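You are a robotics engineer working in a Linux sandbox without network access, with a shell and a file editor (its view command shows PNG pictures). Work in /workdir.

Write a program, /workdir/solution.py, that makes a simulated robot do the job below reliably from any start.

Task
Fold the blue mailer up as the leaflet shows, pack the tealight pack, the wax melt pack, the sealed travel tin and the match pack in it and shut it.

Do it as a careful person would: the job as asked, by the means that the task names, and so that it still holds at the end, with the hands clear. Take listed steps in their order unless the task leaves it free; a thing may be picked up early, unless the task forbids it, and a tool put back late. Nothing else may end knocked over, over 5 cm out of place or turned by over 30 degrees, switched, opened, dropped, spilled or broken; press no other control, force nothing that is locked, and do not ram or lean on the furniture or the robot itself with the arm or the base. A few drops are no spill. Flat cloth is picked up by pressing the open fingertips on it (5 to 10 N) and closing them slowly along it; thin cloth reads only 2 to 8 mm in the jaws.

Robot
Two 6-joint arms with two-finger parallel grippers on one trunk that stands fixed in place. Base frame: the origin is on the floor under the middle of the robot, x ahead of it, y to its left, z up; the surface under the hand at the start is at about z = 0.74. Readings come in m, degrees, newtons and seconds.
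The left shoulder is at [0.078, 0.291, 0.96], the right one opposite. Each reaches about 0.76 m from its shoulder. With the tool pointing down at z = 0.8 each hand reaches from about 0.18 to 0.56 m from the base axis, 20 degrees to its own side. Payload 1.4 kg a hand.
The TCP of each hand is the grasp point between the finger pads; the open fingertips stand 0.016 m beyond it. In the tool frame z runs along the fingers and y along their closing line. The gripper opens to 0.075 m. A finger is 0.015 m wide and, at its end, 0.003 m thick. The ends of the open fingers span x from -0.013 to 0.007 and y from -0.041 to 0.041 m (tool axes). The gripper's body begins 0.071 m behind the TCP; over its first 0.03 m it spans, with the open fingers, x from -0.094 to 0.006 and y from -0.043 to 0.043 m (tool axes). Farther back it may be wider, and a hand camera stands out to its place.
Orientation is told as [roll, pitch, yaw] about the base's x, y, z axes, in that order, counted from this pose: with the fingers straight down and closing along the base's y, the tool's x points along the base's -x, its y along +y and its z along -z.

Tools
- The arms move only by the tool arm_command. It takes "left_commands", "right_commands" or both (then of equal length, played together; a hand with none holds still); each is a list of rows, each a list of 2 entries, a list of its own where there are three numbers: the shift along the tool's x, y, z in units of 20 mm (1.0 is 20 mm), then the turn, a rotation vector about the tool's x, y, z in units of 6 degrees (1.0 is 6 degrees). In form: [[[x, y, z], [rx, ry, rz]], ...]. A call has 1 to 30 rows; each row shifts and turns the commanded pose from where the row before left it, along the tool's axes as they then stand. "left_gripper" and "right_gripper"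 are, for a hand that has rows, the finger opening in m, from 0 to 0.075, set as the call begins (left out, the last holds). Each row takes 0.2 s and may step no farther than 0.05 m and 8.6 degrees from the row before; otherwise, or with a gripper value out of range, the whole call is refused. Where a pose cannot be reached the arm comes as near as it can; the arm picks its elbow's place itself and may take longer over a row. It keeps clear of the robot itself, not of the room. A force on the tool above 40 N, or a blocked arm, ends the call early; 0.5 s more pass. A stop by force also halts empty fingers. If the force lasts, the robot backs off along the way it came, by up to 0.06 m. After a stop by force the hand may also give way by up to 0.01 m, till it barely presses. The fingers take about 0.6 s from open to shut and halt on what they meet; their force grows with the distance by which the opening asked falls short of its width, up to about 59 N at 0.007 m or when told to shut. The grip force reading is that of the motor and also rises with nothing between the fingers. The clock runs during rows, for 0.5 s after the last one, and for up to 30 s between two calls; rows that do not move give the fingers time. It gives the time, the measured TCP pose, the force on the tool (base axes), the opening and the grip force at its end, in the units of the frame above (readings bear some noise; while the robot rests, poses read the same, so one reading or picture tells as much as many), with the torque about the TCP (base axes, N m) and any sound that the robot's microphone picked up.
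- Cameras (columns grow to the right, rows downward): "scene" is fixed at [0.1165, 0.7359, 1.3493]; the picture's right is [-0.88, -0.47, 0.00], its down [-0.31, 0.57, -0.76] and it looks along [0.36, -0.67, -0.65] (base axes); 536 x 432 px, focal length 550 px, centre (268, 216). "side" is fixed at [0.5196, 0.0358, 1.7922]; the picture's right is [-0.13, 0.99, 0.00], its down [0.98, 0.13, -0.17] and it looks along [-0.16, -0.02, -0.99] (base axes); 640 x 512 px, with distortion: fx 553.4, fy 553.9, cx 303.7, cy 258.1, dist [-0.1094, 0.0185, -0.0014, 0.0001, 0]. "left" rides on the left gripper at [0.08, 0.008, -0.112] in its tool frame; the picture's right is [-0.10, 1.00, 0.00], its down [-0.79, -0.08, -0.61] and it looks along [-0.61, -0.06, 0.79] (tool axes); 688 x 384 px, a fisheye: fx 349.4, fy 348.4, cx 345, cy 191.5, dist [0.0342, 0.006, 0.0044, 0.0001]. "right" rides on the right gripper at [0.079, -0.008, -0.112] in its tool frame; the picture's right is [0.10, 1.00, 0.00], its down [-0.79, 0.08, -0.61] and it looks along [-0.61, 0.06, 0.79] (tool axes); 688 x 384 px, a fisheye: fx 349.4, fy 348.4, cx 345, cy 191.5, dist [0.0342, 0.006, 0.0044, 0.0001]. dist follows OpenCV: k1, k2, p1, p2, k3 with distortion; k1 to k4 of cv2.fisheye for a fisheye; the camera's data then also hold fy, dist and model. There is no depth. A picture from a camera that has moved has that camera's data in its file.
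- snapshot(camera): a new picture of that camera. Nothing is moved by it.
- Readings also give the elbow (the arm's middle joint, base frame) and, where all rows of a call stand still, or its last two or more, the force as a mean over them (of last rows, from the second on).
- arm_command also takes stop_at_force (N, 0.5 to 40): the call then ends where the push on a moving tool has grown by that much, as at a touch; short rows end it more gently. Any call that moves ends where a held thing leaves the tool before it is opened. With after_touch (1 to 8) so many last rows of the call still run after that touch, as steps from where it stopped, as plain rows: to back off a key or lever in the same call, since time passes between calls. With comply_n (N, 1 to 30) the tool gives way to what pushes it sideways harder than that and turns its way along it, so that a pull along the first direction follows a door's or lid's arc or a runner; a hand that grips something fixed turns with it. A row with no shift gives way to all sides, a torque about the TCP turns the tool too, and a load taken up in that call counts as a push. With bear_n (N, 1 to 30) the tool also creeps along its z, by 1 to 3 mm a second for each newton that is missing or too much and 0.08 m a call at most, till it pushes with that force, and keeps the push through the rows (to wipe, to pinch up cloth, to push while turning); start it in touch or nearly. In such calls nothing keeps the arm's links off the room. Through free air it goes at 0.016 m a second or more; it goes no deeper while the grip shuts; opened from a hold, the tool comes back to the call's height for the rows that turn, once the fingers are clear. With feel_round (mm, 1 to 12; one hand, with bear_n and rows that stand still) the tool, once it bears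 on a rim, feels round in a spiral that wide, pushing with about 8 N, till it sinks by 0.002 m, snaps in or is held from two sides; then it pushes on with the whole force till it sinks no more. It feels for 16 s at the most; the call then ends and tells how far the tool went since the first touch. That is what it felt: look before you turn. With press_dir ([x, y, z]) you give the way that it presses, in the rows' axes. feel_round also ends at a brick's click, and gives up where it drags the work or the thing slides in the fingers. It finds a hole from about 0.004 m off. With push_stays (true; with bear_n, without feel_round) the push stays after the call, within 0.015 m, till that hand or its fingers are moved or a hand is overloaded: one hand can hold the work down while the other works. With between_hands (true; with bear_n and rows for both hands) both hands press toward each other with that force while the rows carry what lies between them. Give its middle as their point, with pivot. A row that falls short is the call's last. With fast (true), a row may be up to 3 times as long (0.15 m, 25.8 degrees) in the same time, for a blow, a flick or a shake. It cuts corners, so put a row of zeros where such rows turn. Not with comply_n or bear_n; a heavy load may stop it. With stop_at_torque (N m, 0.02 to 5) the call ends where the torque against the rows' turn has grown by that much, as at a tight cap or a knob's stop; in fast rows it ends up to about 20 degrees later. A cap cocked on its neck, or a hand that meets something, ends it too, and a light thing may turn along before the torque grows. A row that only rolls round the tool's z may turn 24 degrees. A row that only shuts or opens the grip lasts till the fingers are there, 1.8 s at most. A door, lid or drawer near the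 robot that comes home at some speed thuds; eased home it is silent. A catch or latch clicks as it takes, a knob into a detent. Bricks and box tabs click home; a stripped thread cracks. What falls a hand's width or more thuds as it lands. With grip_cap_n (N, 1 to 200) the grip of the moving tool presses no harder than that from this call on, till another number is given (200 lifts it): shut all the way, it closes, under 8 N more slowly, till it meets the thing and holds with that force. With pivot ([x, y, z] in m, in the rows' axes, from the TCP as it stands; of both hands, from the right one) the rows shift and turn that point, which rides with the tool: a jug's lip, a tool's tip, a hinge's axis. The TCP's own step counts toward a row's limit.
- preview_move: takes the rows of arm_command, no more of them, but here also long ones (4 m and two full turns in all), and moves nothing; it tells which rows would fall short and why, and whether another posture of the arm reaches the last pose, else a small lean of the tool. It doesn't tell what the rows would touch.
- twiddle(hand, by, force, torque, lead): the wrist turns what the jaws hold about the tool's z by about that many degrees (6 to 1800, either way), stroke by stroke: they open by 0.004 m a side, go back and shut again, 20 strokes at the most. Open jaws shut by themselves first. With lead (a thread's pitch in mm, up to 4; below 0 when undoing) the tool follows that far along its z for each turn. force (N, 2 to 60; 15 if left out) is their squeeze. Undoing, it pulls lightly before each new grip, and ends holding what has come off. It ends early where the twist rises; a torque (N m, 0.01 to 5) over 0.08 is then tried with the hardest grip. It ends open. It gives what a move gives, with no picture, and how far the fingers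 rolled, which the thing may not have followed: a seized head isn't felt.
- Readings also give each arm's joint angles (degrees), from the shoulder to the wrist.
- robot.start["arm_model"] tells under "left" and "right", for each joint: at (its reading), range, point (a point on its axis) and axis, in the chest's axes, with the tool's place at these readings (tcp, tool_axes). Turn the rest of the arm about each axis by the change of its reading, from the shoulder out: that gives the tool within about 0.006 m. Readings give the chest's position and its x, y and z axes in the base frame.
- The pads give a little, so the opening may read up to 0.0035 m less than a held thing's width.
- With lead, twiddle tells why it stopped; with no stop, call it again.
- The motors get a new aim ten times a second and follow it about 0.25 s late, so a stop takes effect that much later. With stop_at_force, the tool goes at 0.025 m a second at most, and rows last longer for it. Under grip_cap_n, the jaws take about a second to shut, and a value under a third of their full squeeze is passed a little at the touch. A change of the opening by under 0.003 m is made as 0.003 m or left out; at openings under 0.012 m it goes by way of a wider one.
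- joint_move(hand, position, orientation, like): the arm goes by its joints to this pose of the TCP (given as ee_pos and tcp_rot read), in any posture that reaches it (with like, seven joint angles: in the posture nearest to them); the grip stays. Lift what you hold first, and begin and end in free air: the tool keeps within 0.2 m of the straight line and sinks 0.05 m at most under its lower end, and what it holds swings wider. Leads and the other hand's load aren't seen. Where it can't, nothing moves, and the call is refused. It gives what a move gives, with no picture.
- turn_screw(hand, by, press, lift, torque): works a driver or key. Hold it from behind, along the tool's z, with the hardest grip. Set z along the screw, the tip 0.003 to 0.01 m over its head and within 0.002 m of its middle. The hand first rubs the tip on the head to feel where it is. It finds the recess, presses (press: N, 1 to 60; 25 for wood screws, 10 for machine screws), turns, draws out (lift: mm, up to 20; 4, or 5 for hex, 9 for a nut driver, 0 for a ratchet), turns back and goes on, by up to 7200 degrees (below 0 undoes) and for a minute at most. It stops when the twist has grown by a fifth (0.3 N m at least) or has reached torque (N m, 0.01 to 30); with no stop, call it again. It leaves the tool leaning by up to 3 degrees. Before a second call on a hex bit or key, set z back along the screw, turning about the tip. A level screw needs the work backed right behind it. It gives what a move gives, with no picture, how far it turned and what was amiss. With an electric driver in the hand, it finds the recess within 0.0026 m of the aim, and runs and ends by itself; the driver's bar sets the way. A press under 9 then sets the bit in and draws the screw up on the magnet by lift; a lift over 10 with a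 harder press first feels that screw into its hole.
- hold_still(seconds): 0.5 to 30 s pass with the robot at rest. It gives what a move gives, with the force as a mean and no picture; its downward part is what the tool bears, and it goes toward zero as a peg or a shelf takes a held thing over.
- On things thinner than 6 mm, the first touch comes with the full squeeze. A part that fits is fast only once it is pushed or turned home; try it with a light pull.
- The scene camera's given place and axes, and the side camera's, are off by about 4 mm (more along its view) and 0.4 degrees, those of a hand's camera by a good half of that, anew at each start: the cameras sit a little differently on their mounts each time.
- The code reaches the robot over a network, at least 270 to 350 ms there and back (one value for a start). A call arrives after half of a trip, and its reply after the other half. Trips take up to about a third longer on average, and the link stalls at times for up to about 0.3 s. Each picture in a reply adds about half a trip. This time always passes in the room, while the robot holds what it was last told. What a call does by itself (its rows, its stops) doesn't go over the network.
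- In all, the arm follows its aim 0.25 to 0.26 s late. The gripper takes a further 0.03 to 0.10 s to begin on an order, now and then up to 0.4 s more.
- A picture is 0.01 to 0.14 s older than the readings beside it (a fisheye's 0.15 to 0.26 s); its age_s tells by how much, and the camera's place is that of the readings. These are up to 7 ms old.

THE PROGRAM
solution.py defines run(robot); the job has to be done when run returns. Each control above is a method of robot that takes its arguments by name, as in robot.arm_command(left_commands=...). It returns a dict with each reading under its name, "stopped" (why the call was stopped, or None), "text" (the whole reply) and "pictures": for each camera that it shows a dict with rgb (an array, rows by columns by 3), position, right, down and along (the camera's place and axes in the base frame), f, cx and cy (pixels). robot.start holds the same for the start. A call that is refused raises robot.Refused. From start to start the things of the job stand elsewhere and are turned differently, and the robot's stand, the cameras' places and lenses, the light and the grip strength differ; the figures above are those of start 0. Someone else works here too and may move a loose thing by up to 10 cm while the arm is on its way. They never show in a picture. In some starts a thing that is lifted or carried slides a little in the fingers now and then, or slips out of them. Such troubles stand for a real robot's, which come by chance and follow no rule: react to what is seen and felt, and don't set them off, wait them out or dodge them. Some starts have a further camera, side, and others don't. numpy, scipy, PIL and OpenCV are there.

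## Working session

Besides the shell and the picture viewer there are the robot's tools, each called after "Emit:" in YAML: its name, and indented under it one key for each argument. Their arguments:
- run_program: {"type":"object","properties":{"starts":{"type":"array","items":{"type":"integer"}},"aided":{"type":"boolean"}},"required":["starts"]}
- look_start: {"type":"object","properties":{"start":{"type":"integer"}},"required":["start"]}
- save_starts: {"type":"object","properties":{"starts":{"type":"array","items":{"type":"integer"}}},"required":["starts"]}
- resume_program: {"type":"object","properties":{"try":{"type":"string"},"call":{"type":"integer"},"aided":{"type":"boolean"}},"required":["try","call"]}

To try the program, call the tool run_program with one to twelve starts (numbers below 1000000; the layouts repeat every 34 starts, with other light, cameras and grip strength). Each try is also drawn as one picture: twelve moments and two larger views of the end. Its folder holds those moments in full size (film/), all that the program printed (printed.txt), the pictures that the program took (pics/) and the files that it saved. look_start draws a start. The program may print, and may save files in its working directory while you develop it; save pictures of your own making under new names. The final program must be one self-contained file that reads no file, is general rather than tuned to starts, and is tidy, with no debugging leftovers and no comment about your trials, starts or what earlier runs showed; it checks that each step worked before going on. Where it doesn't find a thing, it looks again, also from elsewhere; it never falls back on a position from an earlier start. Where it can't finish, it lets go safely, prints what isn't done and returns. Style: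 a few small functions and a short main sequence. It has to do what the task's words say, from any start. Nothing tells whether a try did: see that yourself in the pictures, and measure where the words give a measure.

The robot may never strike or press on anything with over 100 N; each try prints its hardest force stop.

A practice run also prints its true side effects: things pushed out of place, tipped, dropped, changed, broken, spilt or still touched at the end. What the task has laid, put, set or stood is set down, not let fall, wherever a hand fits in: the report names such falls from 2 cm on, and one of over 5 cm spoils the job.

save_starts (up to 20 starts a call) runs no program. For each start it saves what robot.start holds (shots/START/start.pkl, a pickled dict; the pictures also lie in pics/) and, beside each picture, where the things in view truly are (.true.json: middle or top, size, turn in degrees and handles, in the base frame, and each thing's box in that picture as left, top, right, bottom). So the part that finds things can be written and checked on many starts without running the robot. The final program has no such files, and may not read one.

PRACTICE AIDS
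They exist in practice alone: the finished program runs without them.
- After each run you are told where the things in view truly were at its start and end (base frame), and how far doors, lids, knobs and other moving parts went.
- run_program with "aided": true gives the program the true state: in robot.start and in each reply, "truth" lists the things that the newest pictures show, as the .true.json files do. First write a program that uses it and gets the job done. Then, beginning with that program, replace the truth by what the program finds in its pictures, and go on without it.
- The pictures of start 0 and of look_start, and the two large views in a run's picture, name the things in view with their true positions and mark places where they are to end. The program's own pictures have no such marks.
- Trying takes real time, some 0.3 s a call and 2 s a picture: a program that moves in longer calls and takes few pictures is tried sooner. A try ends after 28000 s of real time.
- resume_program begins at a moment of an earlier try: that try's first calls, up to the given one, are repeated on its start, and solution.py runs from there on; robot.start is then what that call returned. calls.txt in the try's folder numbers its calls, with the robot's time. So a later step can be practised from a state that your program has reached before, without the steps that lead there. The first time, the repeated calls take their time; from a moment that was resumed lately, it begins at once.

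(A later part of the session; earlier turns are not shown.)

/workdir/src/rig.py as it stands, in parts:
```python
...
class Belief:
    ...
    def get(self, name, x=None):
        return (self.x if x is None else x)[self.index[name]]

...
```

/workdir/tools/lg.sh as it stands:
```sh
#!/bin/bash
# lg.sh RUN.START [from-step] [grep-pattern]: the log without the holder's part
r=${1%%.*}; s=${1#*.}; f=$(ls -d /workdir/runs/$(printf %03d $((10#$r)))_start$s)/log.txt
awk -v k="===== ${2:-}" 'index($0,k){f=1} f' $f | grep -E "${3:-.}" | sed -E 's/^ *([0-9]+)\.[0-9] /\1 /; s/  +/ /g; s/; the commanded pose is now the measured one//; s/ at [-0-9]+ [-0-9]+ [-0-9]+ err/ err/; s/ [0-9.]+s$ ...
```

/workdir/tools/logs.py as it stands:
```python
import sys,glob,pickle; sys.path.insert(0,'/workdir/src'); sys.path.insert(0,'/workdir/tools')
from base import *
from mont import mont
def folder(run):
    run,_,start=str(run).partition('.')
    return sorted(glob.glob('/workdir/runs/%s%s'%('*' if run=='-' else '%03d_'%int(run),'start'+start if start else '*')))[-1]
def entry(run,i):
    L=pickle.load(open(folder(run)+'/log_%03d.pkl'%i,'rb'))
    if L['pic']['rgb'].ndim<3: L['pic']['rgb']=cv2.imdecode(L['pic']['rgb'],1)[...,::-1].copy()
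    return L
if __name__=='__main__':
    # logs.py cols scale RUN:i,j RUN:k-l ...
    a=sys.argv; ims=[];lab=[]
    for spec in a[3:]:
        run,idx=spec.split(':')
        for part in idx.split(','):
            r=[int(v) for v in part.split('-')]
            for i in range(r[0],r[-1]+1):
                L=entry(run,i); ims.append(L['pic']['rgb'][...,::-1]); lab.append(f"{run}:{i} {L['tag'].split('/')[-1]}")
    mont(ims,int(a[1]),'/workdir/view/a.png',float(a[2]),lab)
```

```bash
cd /workdir && W=200 tools/lg.sh 061.1 pack_items | grep -v 'stops so far' | head -120; ls runs/061_start1 runs/061_start1/film; cat shots/1/pics/*scene*.true.json | python3 -c "
import json,sys
d=json.load(sys.stdin)
for t in (d if isinstance(d,list) else d.get('things',d)):
    if not t['name'].startswith('blue mailer '): print({k:v for k,v in t.items() if k!='box'})
"
```

```text
693 c393 ===== pack_items
698 c394 fly | R -331 -114 175 e 0 -1 -0 F 0.0 -0.1 0.5 w40.3
701 c395 fly | L 421 -24 75 e -4 4 1 F 0.4 -0.3 -0.9 w75.1
701 c396 #118 ITEM come_over | tealig 365 426 -6 err -3 2 -0
704 c397 pick | L 424 -29 8 e -1 1 5 F 0.5 -0.2 -2.5 w67.9
708 c398 pick | L 426 -31 6 e -0 -0 3 F -0.0 -0.1 -1.3 w40.9
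710 c399 pack_item | L 425 -30 44 e -0 0 -3 F -0.2 0.0 1.4 w40.9
714 c400 fly | L 175 -36 46 e -0 -1 1 F 0.2 0.1 -0.4 w40.9
715 c401 pack_item | L 175 -38 82 e 0 -3 -3 F -0.1 -0.3 1.8 w40.9
718 c402 lower_into_mailer | L 17 -8 85 e 0 -1 0 F 0.3 -0.2 0.2 w40.9
718 c404 #120 LOOK lower_into_mailer n158 ag0.92 err 2 1 0 wingL=-0(89)
721 c405 lower_into_mailer | L 16 -8 36 e -1 -1 2 F 0.1 -0.5 -0.4 w40.9
722 c406 lower_into_mailer | L 31 -21 27 e -0 -2 -2 F -0.1 -0.1 0.7 w40.9
724 c407 set_down | L 28 -19 12 e -3 0 4 F 0.1 -0.0 -3.9 w40.9
726 c408 set_down | L 29 -18 11 e -2 1 4 F 0.2 -0.2 -1.3 w49.9
728 c409 lower_into_mailer | L 32 -9 82 e 1 -1 -3 F -0.1 -0.1 1.0 w49.9
732 c412 pack_item | L 170 -34 84 e -5 1 -1 F -0.0 -0.0 0.0 w75.1
733 c413 fly | R -329 -109 175 e 0 1 1 F -0.0 -0.3 -0.4 w40.3
737 c414 fly | L 411 159 78 e -5 4 6 F -0.1 -0.7 -1.1 w74.8
737 c415 #122 ITEM come_over | wax me 577 438 9 err -3 5 0
739 c416 fly | L 436 167 76 e -5 2 4 F 0.4 -0.2 -0.9 w74.8
739 c417 #123 ITEM come_over | wax me 573 459 24 err -3 8 3
741 c418 fly | L 456 164 77 e -2 2 5 F 0.2 -0.2 -1.1 w75.1
741 c419 #124 ITEM come_over | wax me unseen (in view at [0.576, 0.465, 0.749])
744 c420 fly | L 283 -108 174 e 1 0 -1 F -0.1 -0.1 0.9 w75.1
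744 c421 #125 ITEM seek_items | wax me unseen (in view at [0.576, 0.465, 0.749])
747 c422 fly | L 273 52 177 e -0 -2 2 F 0.2 -0.4 -0.6 w75.1
747 c423 #126 ITEM seek_items | wax me unseen (in view at [0.576, 0.465, 0.749])
749 c424 fly | L 422 -69 171 e 0 1 -4 F -0.2 -0.1 2.1 w75.1
749 c425 #127 ITEM seek_items | wax me 572 469 7 err -4 4 -0
752 c426 fly | L 473 158 73 e 1 -2 1 F -0.6 -0.8 0.4 w75.1
752 c427 #128 ITEM come_over | wax me 576 469 7 err -0 4 -0
755 c428 pick | L 483 207 51 e 9 29 48 F 0.1 -0.3 -9.1 w66.1
760 c429 pick | L 470 212 49 e -4 34 45 F 1.2 -2.0 -7.9 w10.7
762 c430 pick | L 480 212 47 e 6 34 43 F 0.3 -2.0 -7.4 w74.8
764 c431 pick | L 466 167 70 e -6 4 -2 F 0.5 -1.2 0.9 w74.8
765 c432 fly | R -329 -109 175 e 0 1 1 F -0.0 -0.3 -0.4 w40.3
766 c433 fly | L 467 167 70 e -5 4 -3 F 0.5 -1.1 1.0 w74.8
766 c434 #129 ITEM come_over | wax me 573 474 11 err -2 7 1
769 c435 pick | L 485 207 48 e 6 32 44 F 0.6 -0.4 -8.4 w65.8
775 c436 pick | L 476 212 45 e -3 37 41 F 1.4 -1.4 -7.4 w11.3
777 c437 pick | L 486 210 45 e 7 35 41 F 0.5 -1.8 -7.0 w74.8
779 c438 pick | L 470 162 68 e -6 1 -4 F 0.7 -0.9 1.3 w74.8
780 c439 fly | R -329 -109 175 e 0 1 1 F -0.0 -0.3 -0.4 w40.3
781 c440 fly | L 470 162 67 e -6 1 -5 F 0.7 -0.9 1.4 w74.8
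781 c441 #130 ITEM come_over | wax me 562 474 8 err -2 7 1
784 c442 pick | L 480 175 31 e 2 11 27 F 0.7 0.5 -6.3 w65.8
790 c443 pick | L 478 176 27 e -0 13 23 F 0.8 -0.0 -5.2 w10.4
792 c444 !! WITHDRAW a hand could not get to its place
792 c445 #131 PEEK failed err -215 -355 -3 TILT15 front=91(89) back=88(89) lid=-2(-4) outerL=90(90) topL=80(83) innerL=99(97) fearL=90(90) bearL=90(90) wingL=-0(67) outerR=90(?) topR=79(?) innerR=99(9
805 c451 joint_move
807 c452 joint_move
808 c457 #135 LOOK regain n188 ag0.89 err 18 4 0 TILT23
815 c458 fly | L -52 -342 174 e 0 -2 -1 F 0.2 0.1 0.7 w74.5 | R -611 -384 174 e -0 -1 -1 F -0.2 0.0 1.0 w75.1
815 c459 #136 ITEM seek_items | wax me unseen (in view at [0.573, 0.455, 0.749])
815 c460 #137 ITEM seek_items | sealed 431 -309 4 err 3 0 67 | match 332 -308 0 err 5 -0 1
818 c461 fly | L -76 -179 176 e -1 1 1 F 0.3 -0.3 -0.4 w74.5
818 c462 #138 ITEM seek_items | wax me unseen (in view at [0.573, 0.455, 0.749])
820 c463 fly | L 83 -287 172 e -2 3 -2 F 0.1 -0.1 1.0 w74.5
820 c464 #139 ITEM seek_items | wax me unseen (in view at [0.573, 0.455, 0.749])
823 c465 fly | L -168 -381 174 e 1 1 -2 F -0.1 -0.1 1.0 w74.5
823 c466 #140 ITEM seek_items | wax me unseen (in view at [0.573, 0.455, 0.749])
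827 c467 fly | L 51 -118 176 e 0 -0 1 F -0.2 -0.0 -0.3 w74.5
827 c468 #141 ITEM seek_items | wax me unseen (in view at [0.573, 0.455, 0.749])
830 c469 fly | L -244 -221 175 e -2 0 0 F 0.2 0.0 -0.1 w74.5
830 c470 #142 ITEM seek_items | wax me unseen (in view at [0.573, 0.455, 0.749])
830 c474 #146 ITEM seek_items | wax me 572 460 7 err -1 5 6
835 c475 fly | L -0 -344 174 e 1 2 -1 F -0.6 -0.2 0.6 w74.5 | R -657 -397 175 e 3 -0 -0 F -0.3 0.1 -0.1 w75.1
836 c476 fly | L -1 -344 174 e 1 2 -1 F -0.6 -0.2 0.5 w74.5
836 c476 !! WITHDRAW the right hand cannot reach that far
836 c477 #147 PEEK failed err 18 4 0 TILT23 front=88(89) back=85(?) lid=-4(?) outerL=89(90) topL=80(?) innerL=99(97) fearL=90(?) bearL=90(?) wingL=-0(?) outerR=88(90) topR=79(81) innerR=99(99) fearR=9
842 c480 FAILED 0.0751 is not a number from 0 to 0.075
842 c483 #150 PEEK failed err 18 4 0 TILT23 front=88(89) back=85(?) lid=-4(?) outerL=89(?) topL=80(83) innerL=99(97) fearL=90(?) bearL=90(?) outerR=88(90) topR=79(81) innerR=99(99) fearR=90(?) bearR=9
runs/061_start1:
calls.txt
film
film.png
log.txt
log_001.pkl
log_002.pkl
log_003.pkl
log_004.pkl
log_005.pkl
log_006.pkl
log_007.pkl
log_008.pkl
log_009.pkl
log_010.pkl
log_011.pkl
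log_012.pkl
log_013.pkl
log_014.pkl
log_015.pkl
log_016.pkl
log_017.pkl
log_018.pkl
log_019.pkl
log_020.pkl
log_021.pkl
log_022.pkl
log_023.pkl
log_024.pkl
log_025.pkl
log_026.pkl
log_027.pkl
log_028.pkl
log_029.pkl
log_030.pkl
log_031.pkl
log_032.pkl
log_033.pkl
log_034.pkl
log_035.pkl
log_036.pkl
log_037.pkl
log_038.pkl
log_039.pkl
log_040.pkl
log_041.pkl
log_042.pkl
log_043.pkl
log_044.pkl
log_045.pkl
log_046.pkl
log_047.pkl
log_048.pkl
log_049.pkl
log_050.pkl
log_051.pkl
log_052.pkl
log_053.pkl
log_054.pkl
log_055.pkl
log_056.pkl
log_057.pkl
log_058.pkl
log_059.pkl
log_060.pkl
log_061.pkl
log_062.pkl
log_063.pkl
log_064.pkl
log_065.pkl
log_066.pkl
log_067.pkl
log_068.pkl
log_069.pkl
log_070.pkl
log_071.pkl
log_072.pkl
log_073.pkl
log_074.pkl
log_075.pkl
log_076.pkl
log_077.pkl
log_078.pkl
log_079.pkl
log_080.pkl
log_081.pkl
log_082.pkl
log_083.pkl
log_084.pkl
log_085.pkl
log_086.pkl
log_087.pkl
log_088.pkl
log_089.pkl
log_090.pkl
log_091.pkl
log_092.pkl
log_093.pkl
log_094.pkl
log_095.pkl
log_096.pkl
log_097.pkl
log_098.pkl
log_099.pkl
log_100.pkl
log_101.pkl
log_102.pkl
log_103.pkl
log_104.pkl
log_105.pkl
log_106.pkl
log_107.pkl
log_108.pkl
log_109.pkl
log_110.pkl
log_111.pkl
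log_112.pkl
log_113.pkl
log_114.pkl
log_115.pkl
log_116.pkl
log_117.pkl
log_118.pkl
log_119.pkl
log_120.pkl
log_121.pkl
log_122.pkl
log_123.pkl
log_124.pkl
log_125.pkl
log_126.pkl
log_127.pkl
log_128.pkl
log_129.pkl
log_130.pkl
log_131.pkl
log_132.pkl
log_133.pkl
log_134.pkl
log_135.pkl
log_136.pkl
log_137.pkl
log_138.pkl
log_139.pkl
log_140.pkl
log_141.pkl
log_142.pkl
log_143.pkl
log_144.pkl
log_145.pkl
log_146.pkl
log_147.pkl
log_148.pkl
log_149.pkl
log_150.pkl
pics
printed.txt
solution.py
state_fold_ears_c167.pkl
state_fold_sides_c269.pkl
state_lay_out_c35.pkl
state_pack_items_c393.pkl
state_raise_back_c101.pkl
state_raise_front_c142.pkl
states.pkl

runs/061_start1/film:
00_0s.png
01_68s.png
02_119s.png
03_209s.png
04_302s.png
05_420s.png
06_485s.png
07_562s.png
08_632s.png
09_761s.png
10_831s.png
11_844s.png
{'name': 'blue mailer', 'centre': [0.404, 0.16, 0.741], 'size': [0.186, 0.118, 0.003], 'yaw': 165.0, 'tilt': 0, 'foot_top_z': [0.74, 0.743]}
{'name': 'tealight pack', 'centre': [0.368, 0.424, 0.749], 'size': [0.082, 0.042, 0.019], 'yaw': -6.0, 'tilt': 0, 'foot_top_z': [0.74, 0.759]}
{'name': 'wax melt pack', 'centre': [0.461, 0.346, 0.749], 'size': [0.075, 0.04, 0.018], 'yaw': -92.0, 'tilt': 0, 'foot_top_z': [0.74, 0.758]}
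{'name': 'sealed travel tin', 'centre': [0.395, -0.284, 0.75], 'size': [0.05, 0.05, 0.021], 'yaw': 174.0, 'tilt': 0, 'foot_top_z': [0.74, 0.761]}
{'name': 'match pack', 'centre': [0.491, -0.186, 0.748], 'size': [0.056, 0.036, 0.017], 'yaw': -36.0, 'tilt': 0, 'foot_top_z': [0.74, 0.757]}
```

```bash
cd /workdir && W=200 tools/lg.sh 061.1 survey 'ITEM|put_aside|set_down' | head -30; python3 tools/logs.py 3 0.7 061.1:122-124 061.1:128-128 061.1:131-131 061.1:118-118 2>&1 | tail -3
```

```text
45 c31 #16 ITEM seek_items | tealig 365 428 -5 err -3 4 1 | wax me unseen (in view at [0.461, 0.346, 0.749])
45 c32 #17 ITEM seek_items | sealed 396 -282 -1 err 1 2 5 | match unseen (in view at [0.491, -0.186, 0.748])
48 c34 #18 ITEM seek_items | wax me 462 351 88 err 1 5 -0
48 c35 #19 ITEM seek_items | match 495 -185 145 err 4 1 1
52 c37 #20 ITEM come_over | wax me 458 352 88 err -3 6 0
55 c38 pick | L -6 -198 7 e -2 -0 3 F -0.2 -0.6 -1.4 w66.1
60 c39 pick | L -5 -197 4 e -1 -0 0 F 0.0 -0.1 -0.1 w39.1
61 c40 put_aside | L -3 -196 39 e 3 1 -5 F 0.1 0.5 2.2 w39.1
64 c41 fly | L -13 -214 44 e -2 1 -0 F 0.1 -0.0 -0.1 w39.1
66 c42 set_down | L -11 -212 4 e 0 2 -0 F -0.4 -0.3 -2.8 w39.1
68 c43 set_down | L -13 -214 3 e -1 1 -1 F -0.1 -0.1 0.0 w48.1
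69 c44 put_aside | L -11 -211 68 e -0 3 -6 F -0.0 0.1 1.9 w48.1
71 c46 #21 ITEM put_aside | wax me 471 365 -30 err -3 5 0
75 c49 #22 ITEM come_over | sealed 396 -282 57 err 1 2 63
78 c50 pick | R -105 434 6 e -0 1 2 F 0.1 0.2 -0.7 w75.1
82 c51 pick | R -104 435 3 e 1 1 -1 F 0.2 -0.1 0.8 w49.0
84 c52 put_aside | R -102 435 38 e 1 1 -5 F 0.0 -0.2 2.5 w49.0
86 c53 fly | R -142 445 43 e -1 -1 0 F 0.3 0.1 0.2 w49.0
89 c54 set_down | R -142 447 3 e -1 1 0 F 0.2 0.0 -2.6 w49.0
90 c55 set_down | R -142 447 3 e -0 1 -0 F 0.1 -0.0 0.2 w58.0
92 c56 put_aside | R -141 447 68 e 1 1 -5 F -0.1 0.1 2.2 w58.0
93 c58 #23 ITEM put_aside | sealed 432 -306 1 err 4 3 64
99 c61 #24 ITEM come_over | match 495 -182 145 err 4 4 1
101 c62 pick | R -177 313 7 e -2 2 3 F 0.2 -0.0 -0.9 w62.1
106 c63 pick | R -176 313 5 e -2 2 1 F 0.4 0.1 -0.1 w35.1
107 c64 put_aside | R -176 315 40 e 0 2 -5 F 0.1 0.2 1.6 w35.1
109 c65 fly | R -48 471 44 e 0 0 -1 F -0.2 0.1 0.6 w35.1
111 c66 set_down | R -49 473 4 e -1 1 -1 F 0.2 0.0 -1.9 w35.1
113 c67 set_down | R -48 473 4 e -0 2 -1 F 0.1 -0.1 1.3 w44.1
115 c68 put_aside | R -46 474 72 e 2 2 -3 F -0.1 -0.1 2.3 w44.1
```

View /workdir/runs/061_start1/film/09_761s.png

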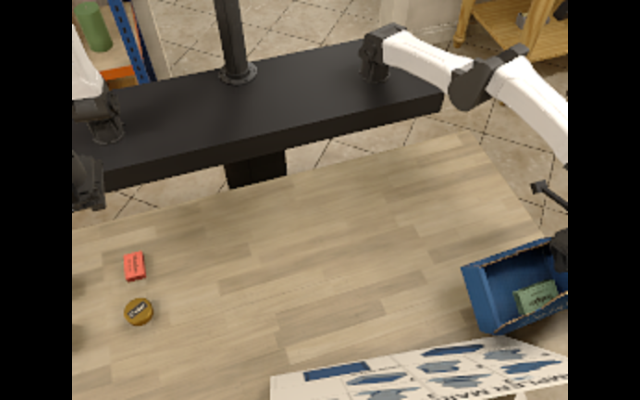

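```bash
cd /workdir && python3 tools/logs.py 3 0.7 061.1:116-124 2>&1 | tail -3;  W=220 tools/lg.sh 061.1 fold_sides 'LOOK|!!|PEEK' | grep -v 'stops so far'
```

```text
490 c274 #82 LOOK fold_sides n352 ag0.99 err 3 3 0 fearR=85(97)
499 c280 #85 LOOK right_back n380 ag0.97 err 2 2 1
513 c288 #88 LOOK roll_side n394 ag0.98 err 1 3 0 outerR=40(41) topR=9(8) innerR=8(7) fearR=85(97)
537 c300 !! latch_side heard: click, click
547 c306 #91 LOOK fold_sides n365 ag0.98 err 1 4 0 outerR=89(90) topR=80(80) innerR=99(99) fearR=90(90) bearR=90(90)
560 c314 #94 LOOK hover n360 ag0.98 err 2 5 0 wingL=0(58)
579 c325 #97 LOOK roll_side n358 ag0.96 err 2 4 0 outerL=39(40) topL=11(8) innerL=10(7)
597 c333 !! WITHDRAW stopped in row 10 (left hand): the force on the tool passed its limit 
597 c334 #98 PEEK failed err -6 12 3 front=91(90) back=90(?) outerL=90(89) topL=68(23) innerL=100(2) fearL=98(96) bearL=97(99) wingL=0(?) outerR=89(90) topR=80(80) innerR=99(99) fearR=90(90) bearR=90(?)
614 c346 #102 LOOK regain n826 ag0.94 err 2 2 1 outerL=51(51) topL=-0(17) innerL=23(1)
630 c357 #108 LOOK hover n404 ag0.98 err 2 3 1 topL=3(17) innerL=20(1) wingL=0(84)
649 c368 #111 LOOK roll_side n397 ag0.96 err 1 2 1 topL=12(17) innerL=11(1) wingL=-0(84)
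684 c386 #114 LOOK fold_sides n310 ag0.98 err 1 2 0 outerL=90(90) topL=80(80) innerL=99(99) fearL=90(90) bearL=90(90) wingL=-0(89)
693 c393 #117 LOOK fold_sides n280 ag0.94 err 2 2 1 wingL=-0(92)
718 c404 #120 LOOK lower_into_mailer n158 ag0.92 err 2 1 0 wingL=-0(89)
792 c444 !! WITHDRAW a hand could not get to its place
792 c445 #131 PEEK failed err -215 -355 -3 TILT15 front=91(89) back=88(89) lid=-2(-4) outerL=90(90) topL=80(83) innerL=99(97) fearL=90(90) bearL=90(90) wingL=-0(67) outerR=90(?) topR=79(?) innerR=99(99) fearR=90(?) bearR
808 c457 #135 LOOK regain n188 ag0.89 err 18 4 0 TILT23
836 c476 !! WITHDRAW the right hand cannot reach that far
836 c477 #147 PEEK failed err 18 4 0 TILT23 front=88(89) back=85(?) lid=-4(?) outerL=89(90) topL=80(?) innerL=99(97) fearL=90(?) bearL=90(?) wingL=-0(?) outerR=88(90) topR=79(81) innerR=99(99) fearR=90(?) bearR=90(?)
842 c483 #150 PEEK failed err 18 4 0 TILT23 front=88(89) back=85(?) lid=-4(?) outerL=89(?) topL=80(83) innerL=99(97) fearL=90(?) bearL=90(?) outerR=88(90) topR=79(81) innerR=99(99) fearR=90(?) bearR=90(?)
```

View /workdir/view/a.png

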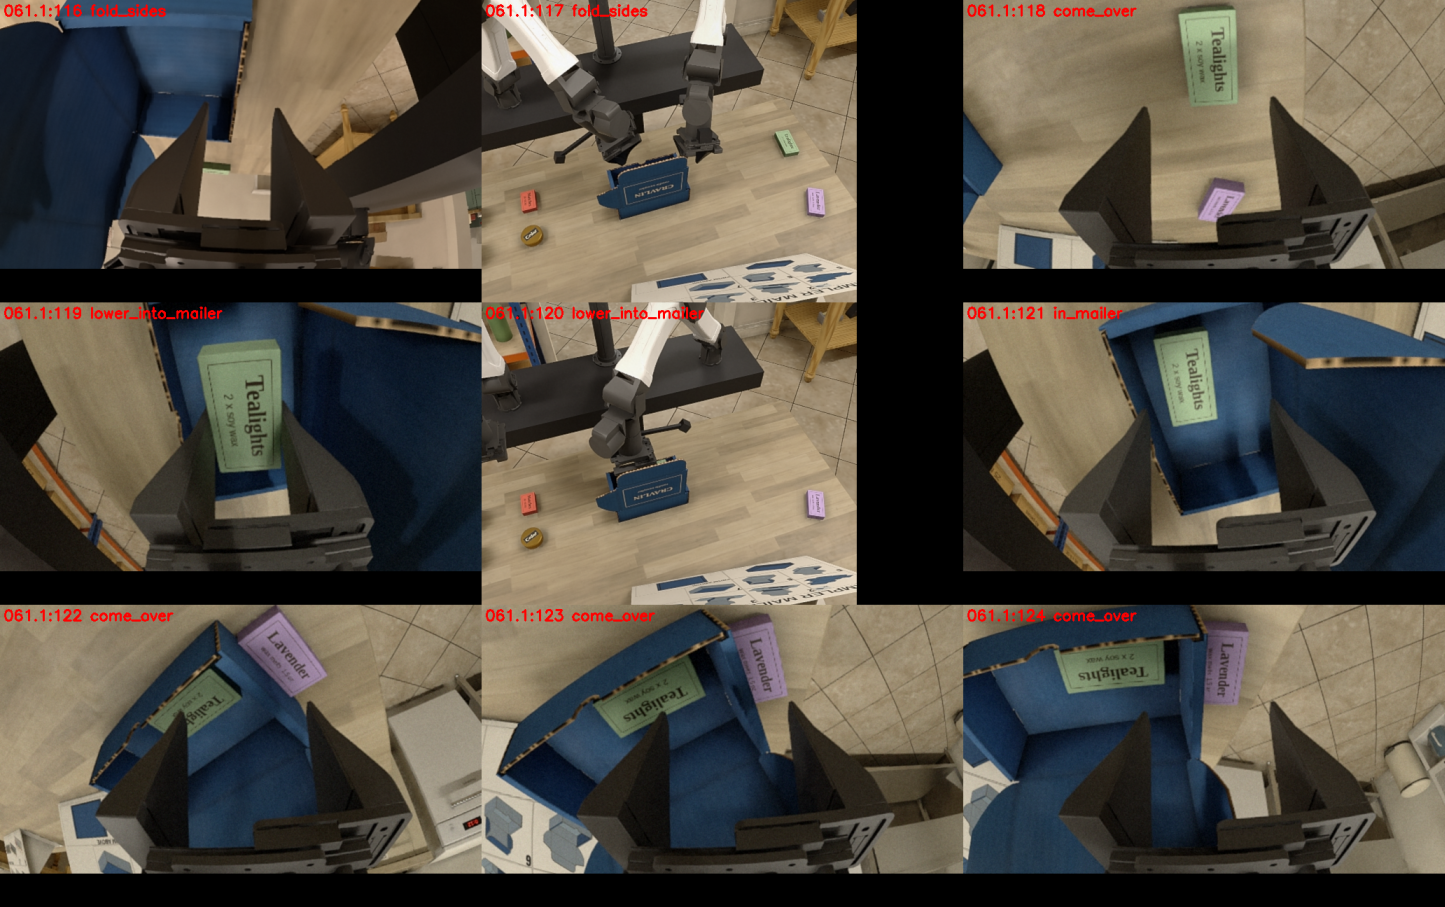

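```bash
cd /workdir && for d in runs/061_start*; do echo "== $d"; awk '/===== fold_flaps/{exit} {print}' $d/log.txt | grep -oE '^ *[0-9.]+ c[0-9]+ #[0-9]+ LOOK [a-z_/]+|wing[LR]=[-0-9]+\([-0-9]+\)' | grep -B1 wing | grep -v '^--' | tr '\n' ' ' | cut -c1-400; echo; done; W=200 tools/lg.sh 061.1 fold_sides | sed -n '28,48p'
```

```text
== runs/061_start0

== runs/061_start1
 361.5 c202 #64 LOOK fold_ears/fold_ear wingL=0(11)  386.3 c213 #67 LOOK fold_ears/fold_ear wingL=0(58)  407.5 c223 #70 LOOK fold_ears/fold_ear wingL=0(58)  418.3 c231 #73 LOOK pinch/hover wingL=0(58)  560.5 c314 #94 LOOK pinch/hover wingL=0(58)  630.2 c357 #108 LOOK pinch/hover wingL=0(84)  649.1 c368 #111 LOOK fold_sides/roll_side wingL=-0(84)  684.5 c386 #114 LOOK attempt/fold_sides wingL=-0(89

== runs/061_start10

== runs/061_start14

== runs/061_start16

== runs/061_start18

== runs/061_start2

== runs/061_start24

== runs/061_start26

== runs/061_start5

== runs/061_start7

== runs/061_start9

544 c301 latch_side | L -51 -58 24 e -5 -3 -1 F 0.8 0.8 -16.9 w2.3 | R 92 -17 3 e 2 -2 -9 F 0.9 -2.1 5.7 w9.3
545 c302 latch_side | L -51 -58 24 e -5 -3 -1 F 0.8 0.8 -16.9 w2.3 | R 91 -16 6 e 1 -1 -6 F 0.8 -1.7 4.1 w35.1
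547 c303 latch_side | L -51 -58 24 e -5 -3 -1 F 0.8 0.8 -16.9 w2.3 | R 121 -14 107 e 1 1 -3 F 0.1 -0.8 1.7 w35.1
547 c306 #91 LOOK fold_sides n365 ag0.98 err 1 4 0 outerR=89(90) topR=80(80) innerR=99(99) fearR=90(90) bearR=90(90)
551 c307 let_go | L -50 -57 25 e -5 -1 -0 F 0.9 0.4 -1.2 w2.3
553 c308 let_go | L -49 -56 25 e -4 0 -0 F 0.6 0.2 -0.7 w40.3
555 c309 let_go | L -49 -56 91 e -4 -0 -4 F -0.2 -0.1 1.3 w40.3
557 c310 stand_by | L 172 -40 110 e 2 0 -0 F -0.6 -0.1 -0.0 w40.3
560 c311 hover | R -54 -57 83 e -4 1 -2 F -0.4 -0.4 1.0 w40.3
560 c314 #94 LOOK hover n360 ag0.98 err 2 5 0 wingL=0(58)
564 c315 pinch | R -52 -58 25 e -2 -0 0 F 0.4 -0.2 -0.4 w40.3
566 c316 pinch | R -53 -58 24 e -3 0 -1 F -0.3 -0.4 0.8 w2.3
567 c317 bear | R -53 -58 25 e -3 0 -0 F -0.4 -0.6 -10.0 w2.3
570 c318 roll_side | L 268 -14 52 e 3 1 2 F -1.6 0.7 -1.5 w0.0 | R -53 -58 25 e -3 0 -0 F -0.4 -0.6 -10.0 w2.3
572 c319 heel | R -64 -60 48 e -5 -2 -7 F -0.5 0.2 2.2 w2.3
574 c320 roll_side | L 190 -16 7 e 5 -1 -3 F -1.4 0.9 -0.4 w0.0
577 c321 bear | R -55 -59 25 e -5 -1 0 F -0.5 -0.6 -16.9 w2.3
579 c322 roll_side | L 160 -15 69 e -4 0 -0 F -0.3 0.4 1.8 w0.0 | R -56 -58 26 e -6 -0 1 F 0.4 -0.7 -19.7 w2.3
579 c325 #97 LOOK roll_side n358 ag0.96 err 2 4 0 outerL=39(40) topL=11(8) innerL=10(7)
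584 c326 roll_side | L 119 -3 64 e 39 12 -2 F -10.4 3.5 -10.6 w44.9 | R -53 -60 25 e -7 0 0 F 0.2 -0.5 -18.3 w2.3
587 c327 roll_side | L 111 4 71 e 36 19 41 F -5.7 8.6 -23.8 w44.4 | R -56 -58 25 e -10 3 0 F 0.2 -0.6 -17.7 w2.3
```

```bash
cd /workdir && python3 tools/logs.py 3 0.7 061.1:89-94 061.1:95-97 2>&1 | tail -3; cat /tmp/d2.py
```

```text
import sys; sys.path.insert(0,'/workdir/tools')
from dry import *
for x,y,yaw in eval(sys.argv[1]):
    job=make(x,y,yaw,front=82,back=82,lid=-10); job.rig.quiet=True
    for step in (fold_ears,fold_sides,pack_items,fold_flaps,shut_lid): step(job)
    print(x,y,yaw,job.rig.report(),flush=True)
```

View /workdir/view/a.png

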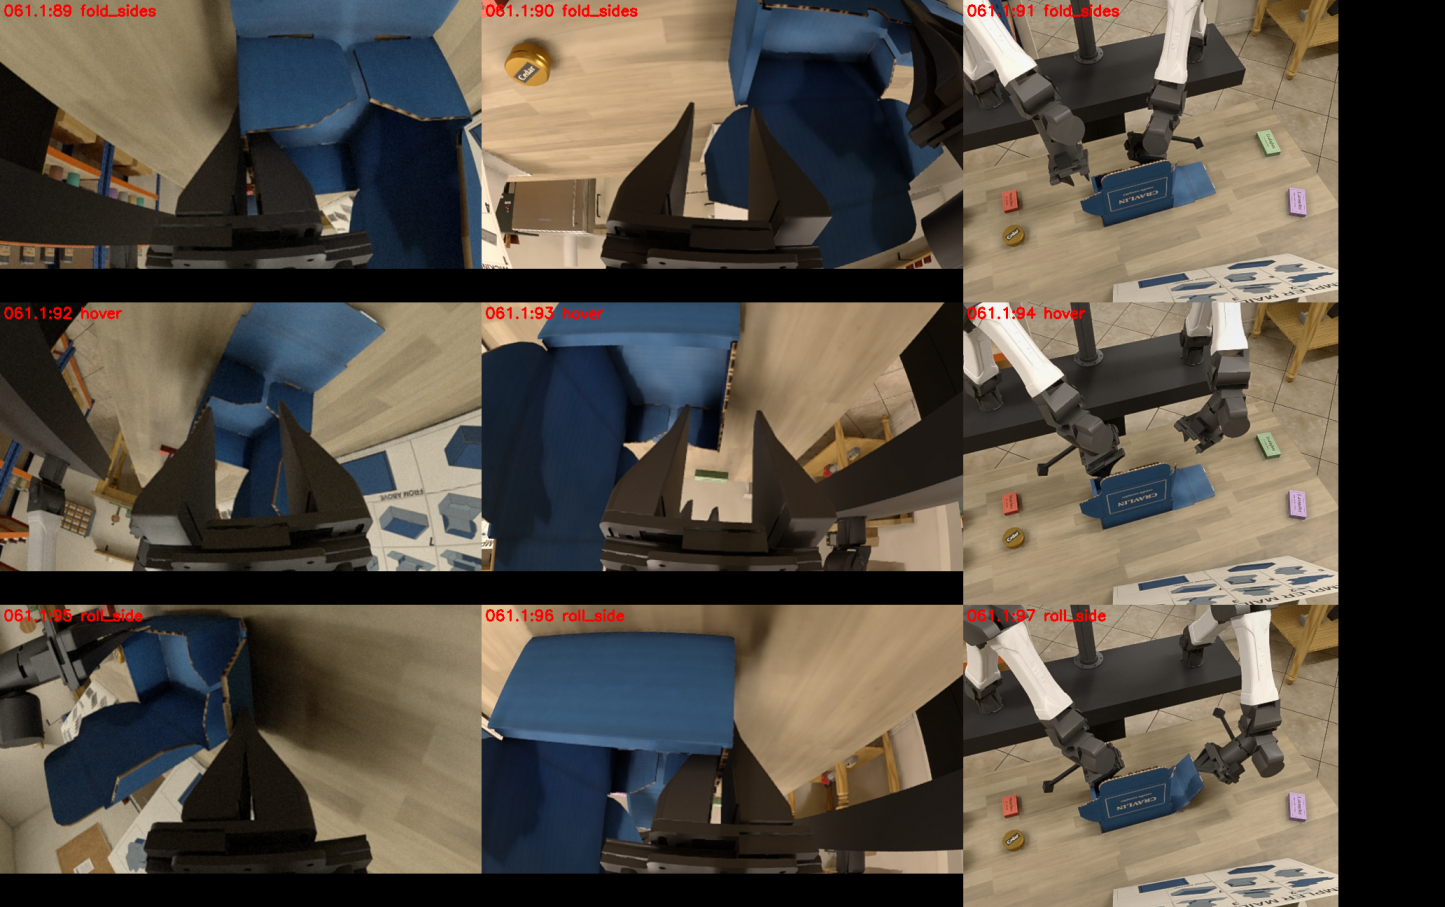

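```bash
cd /workdir && W=190 tools/lg.sh 061.1 fold_ears | sed -n '1,52p' | sed -E 's/\| R [-0-9 .eFw]+$//'; python3 tools/logs.py 3 0.7 061.1:59-67 2>&1 | tail -3
```

```text
300 c167 ===== fold_ears
306 c168 fly | L -67 -289 174 e 3 -0 -1 F -0.1 0.1 0.5 w0.0
307 c169 hover 
307 c172 #55 LOOK hover n592 ag0.98 err 1 3 0 back=82(88)
311 c173 pinch 
313 c174 pinch 
318 c175 carry 
319 c176 let_go 
320 c177 let_go 
322 c178 let_go 
322 c181 #58 LOOK face_robot n582 ag0.98 err 1 2 0 front=89(85) back=82(86)
327 c182 stand_by | L 173 -42 108 e 3 -2 -2 F -0.3 -0.0 0.8 w0.0
328 c183 hover 
328 c186 #61 LOOK hover n541 ag0.97 err 1 2 0
332 c187 pinch 
334 c188 pinch 
335 c189 bear 
338 c190 fold_ear | L 116 100 15 e 2 2 1 F -1.2 0.6 -0.8 w0.0 
341 c191 sweep | L 134 47 9 e -0 -12 -8 F 0.3 -0.0 1.1 w0.0 
341 c191 felt bear 10>24.2 T0.0
344 c192 sweep | L 140 32 11 e 29 11 -8 F -3.2 -0.3 -0.2 w0.0 
344 c192 felt bear 70>37.5 T1.8
347 c193 sweep | L 77 17 23 e -9 1 4 F 0.5 -0.2 0.6 w0.0 
347 c193 felt bear 102>114.4 T-0.6
349 c194 sweep | L 64 27 15 e 6 -2 -3 F -0.0 0.4 -0.7 w0.0 
349 c194 felt bear 145>136.9 T0.3
350 c195 sweep | L 59 30 18 e 2 -0 -0 F -0.0 0.2 -0.1 w0.0 
350 c195 felt bear 145>143.4 T0.2
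351 c196 sweep | L 59 30 18 e 2 0 -0 F 0.1 0.1 -0.2 w0.0 
351 c196 felt bear 145>143.7 T-0.0
353 c197 fold_ear | L 45 62 29 e -2 16 12 F -0.3 0.7 -1.0 w0.0 
361 c199 fold_ear | L 165 23 63 e 3 -2 -5 F 1.6 -1.0 2.1 w0.0 
361 c202 #64 LOOK fold_ear n451 ag0.98 err 1 4 0 front=93(90) bearL=19(16) wingL=0(11)
365 c203 fold_ear | L 115 99 15 e 1 1 1 F -0.8 0.4 -0.5 w0.0 
368 c204 sweep | L 134 45 8 e -0 -14 -8 F -0.1 0.3 1.0 w0.0 
368 c204 felt bear 10>26.8 T-0.2
372 c205 sweep | L 132 32 16 e 21 11 -3 F -2.1 -0.1 -1.0 w0.0 
372 c205 felt bear 70>41.9 T1.2
374 c206 sweep | L 96 23 17 e 13 6 -2 F -1.5 -0.3 0.4 w0.0 
374 c206 felt bear 107>88.9 T1.6
376 c207 sweep | L 55 35 23 e -2 5 4 F -0.2 0.8 -0.3 w0.0 
376 c207 felt bear 145>151.9 T0.8
378 c208 fold_ear | L 48 57 25 e 1 11 8 F -0.7 1.9 -1.2 w0.0 
386 c210 fold_ear | L 165 25 63 e 2 -0 -5 F 1.4 -1.0 2.4 w0.0 
386 c213 #67 LOOK fold_ear n401 ag0.95 err 1 2 0 bearL=97(99) wingL=0(58)
391 c214 fold_ear | L 127 -80 18 e 2 1 3 F -1.3 0.8 -3.3 w0.0 
394 c215 sweep | L 126 -31 15 e -2 8 2 F -0.3 1.2 -0.1 w0.0 
394 c215 felt fear 35>45.3 T1.1
397 c216 sweep | L 93 -17 14 e 1 -1 2 F -1.1 0.4 -1.1 w0.0 
397 c216 felt fear 95>93.8 T1.1
399 c217 sweep | L 59 -33 11 e 0 -4 -2 F -0.1 0.0 0.4 w0.0 
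399 c217 felt fear 145>148.7 T0.1
```

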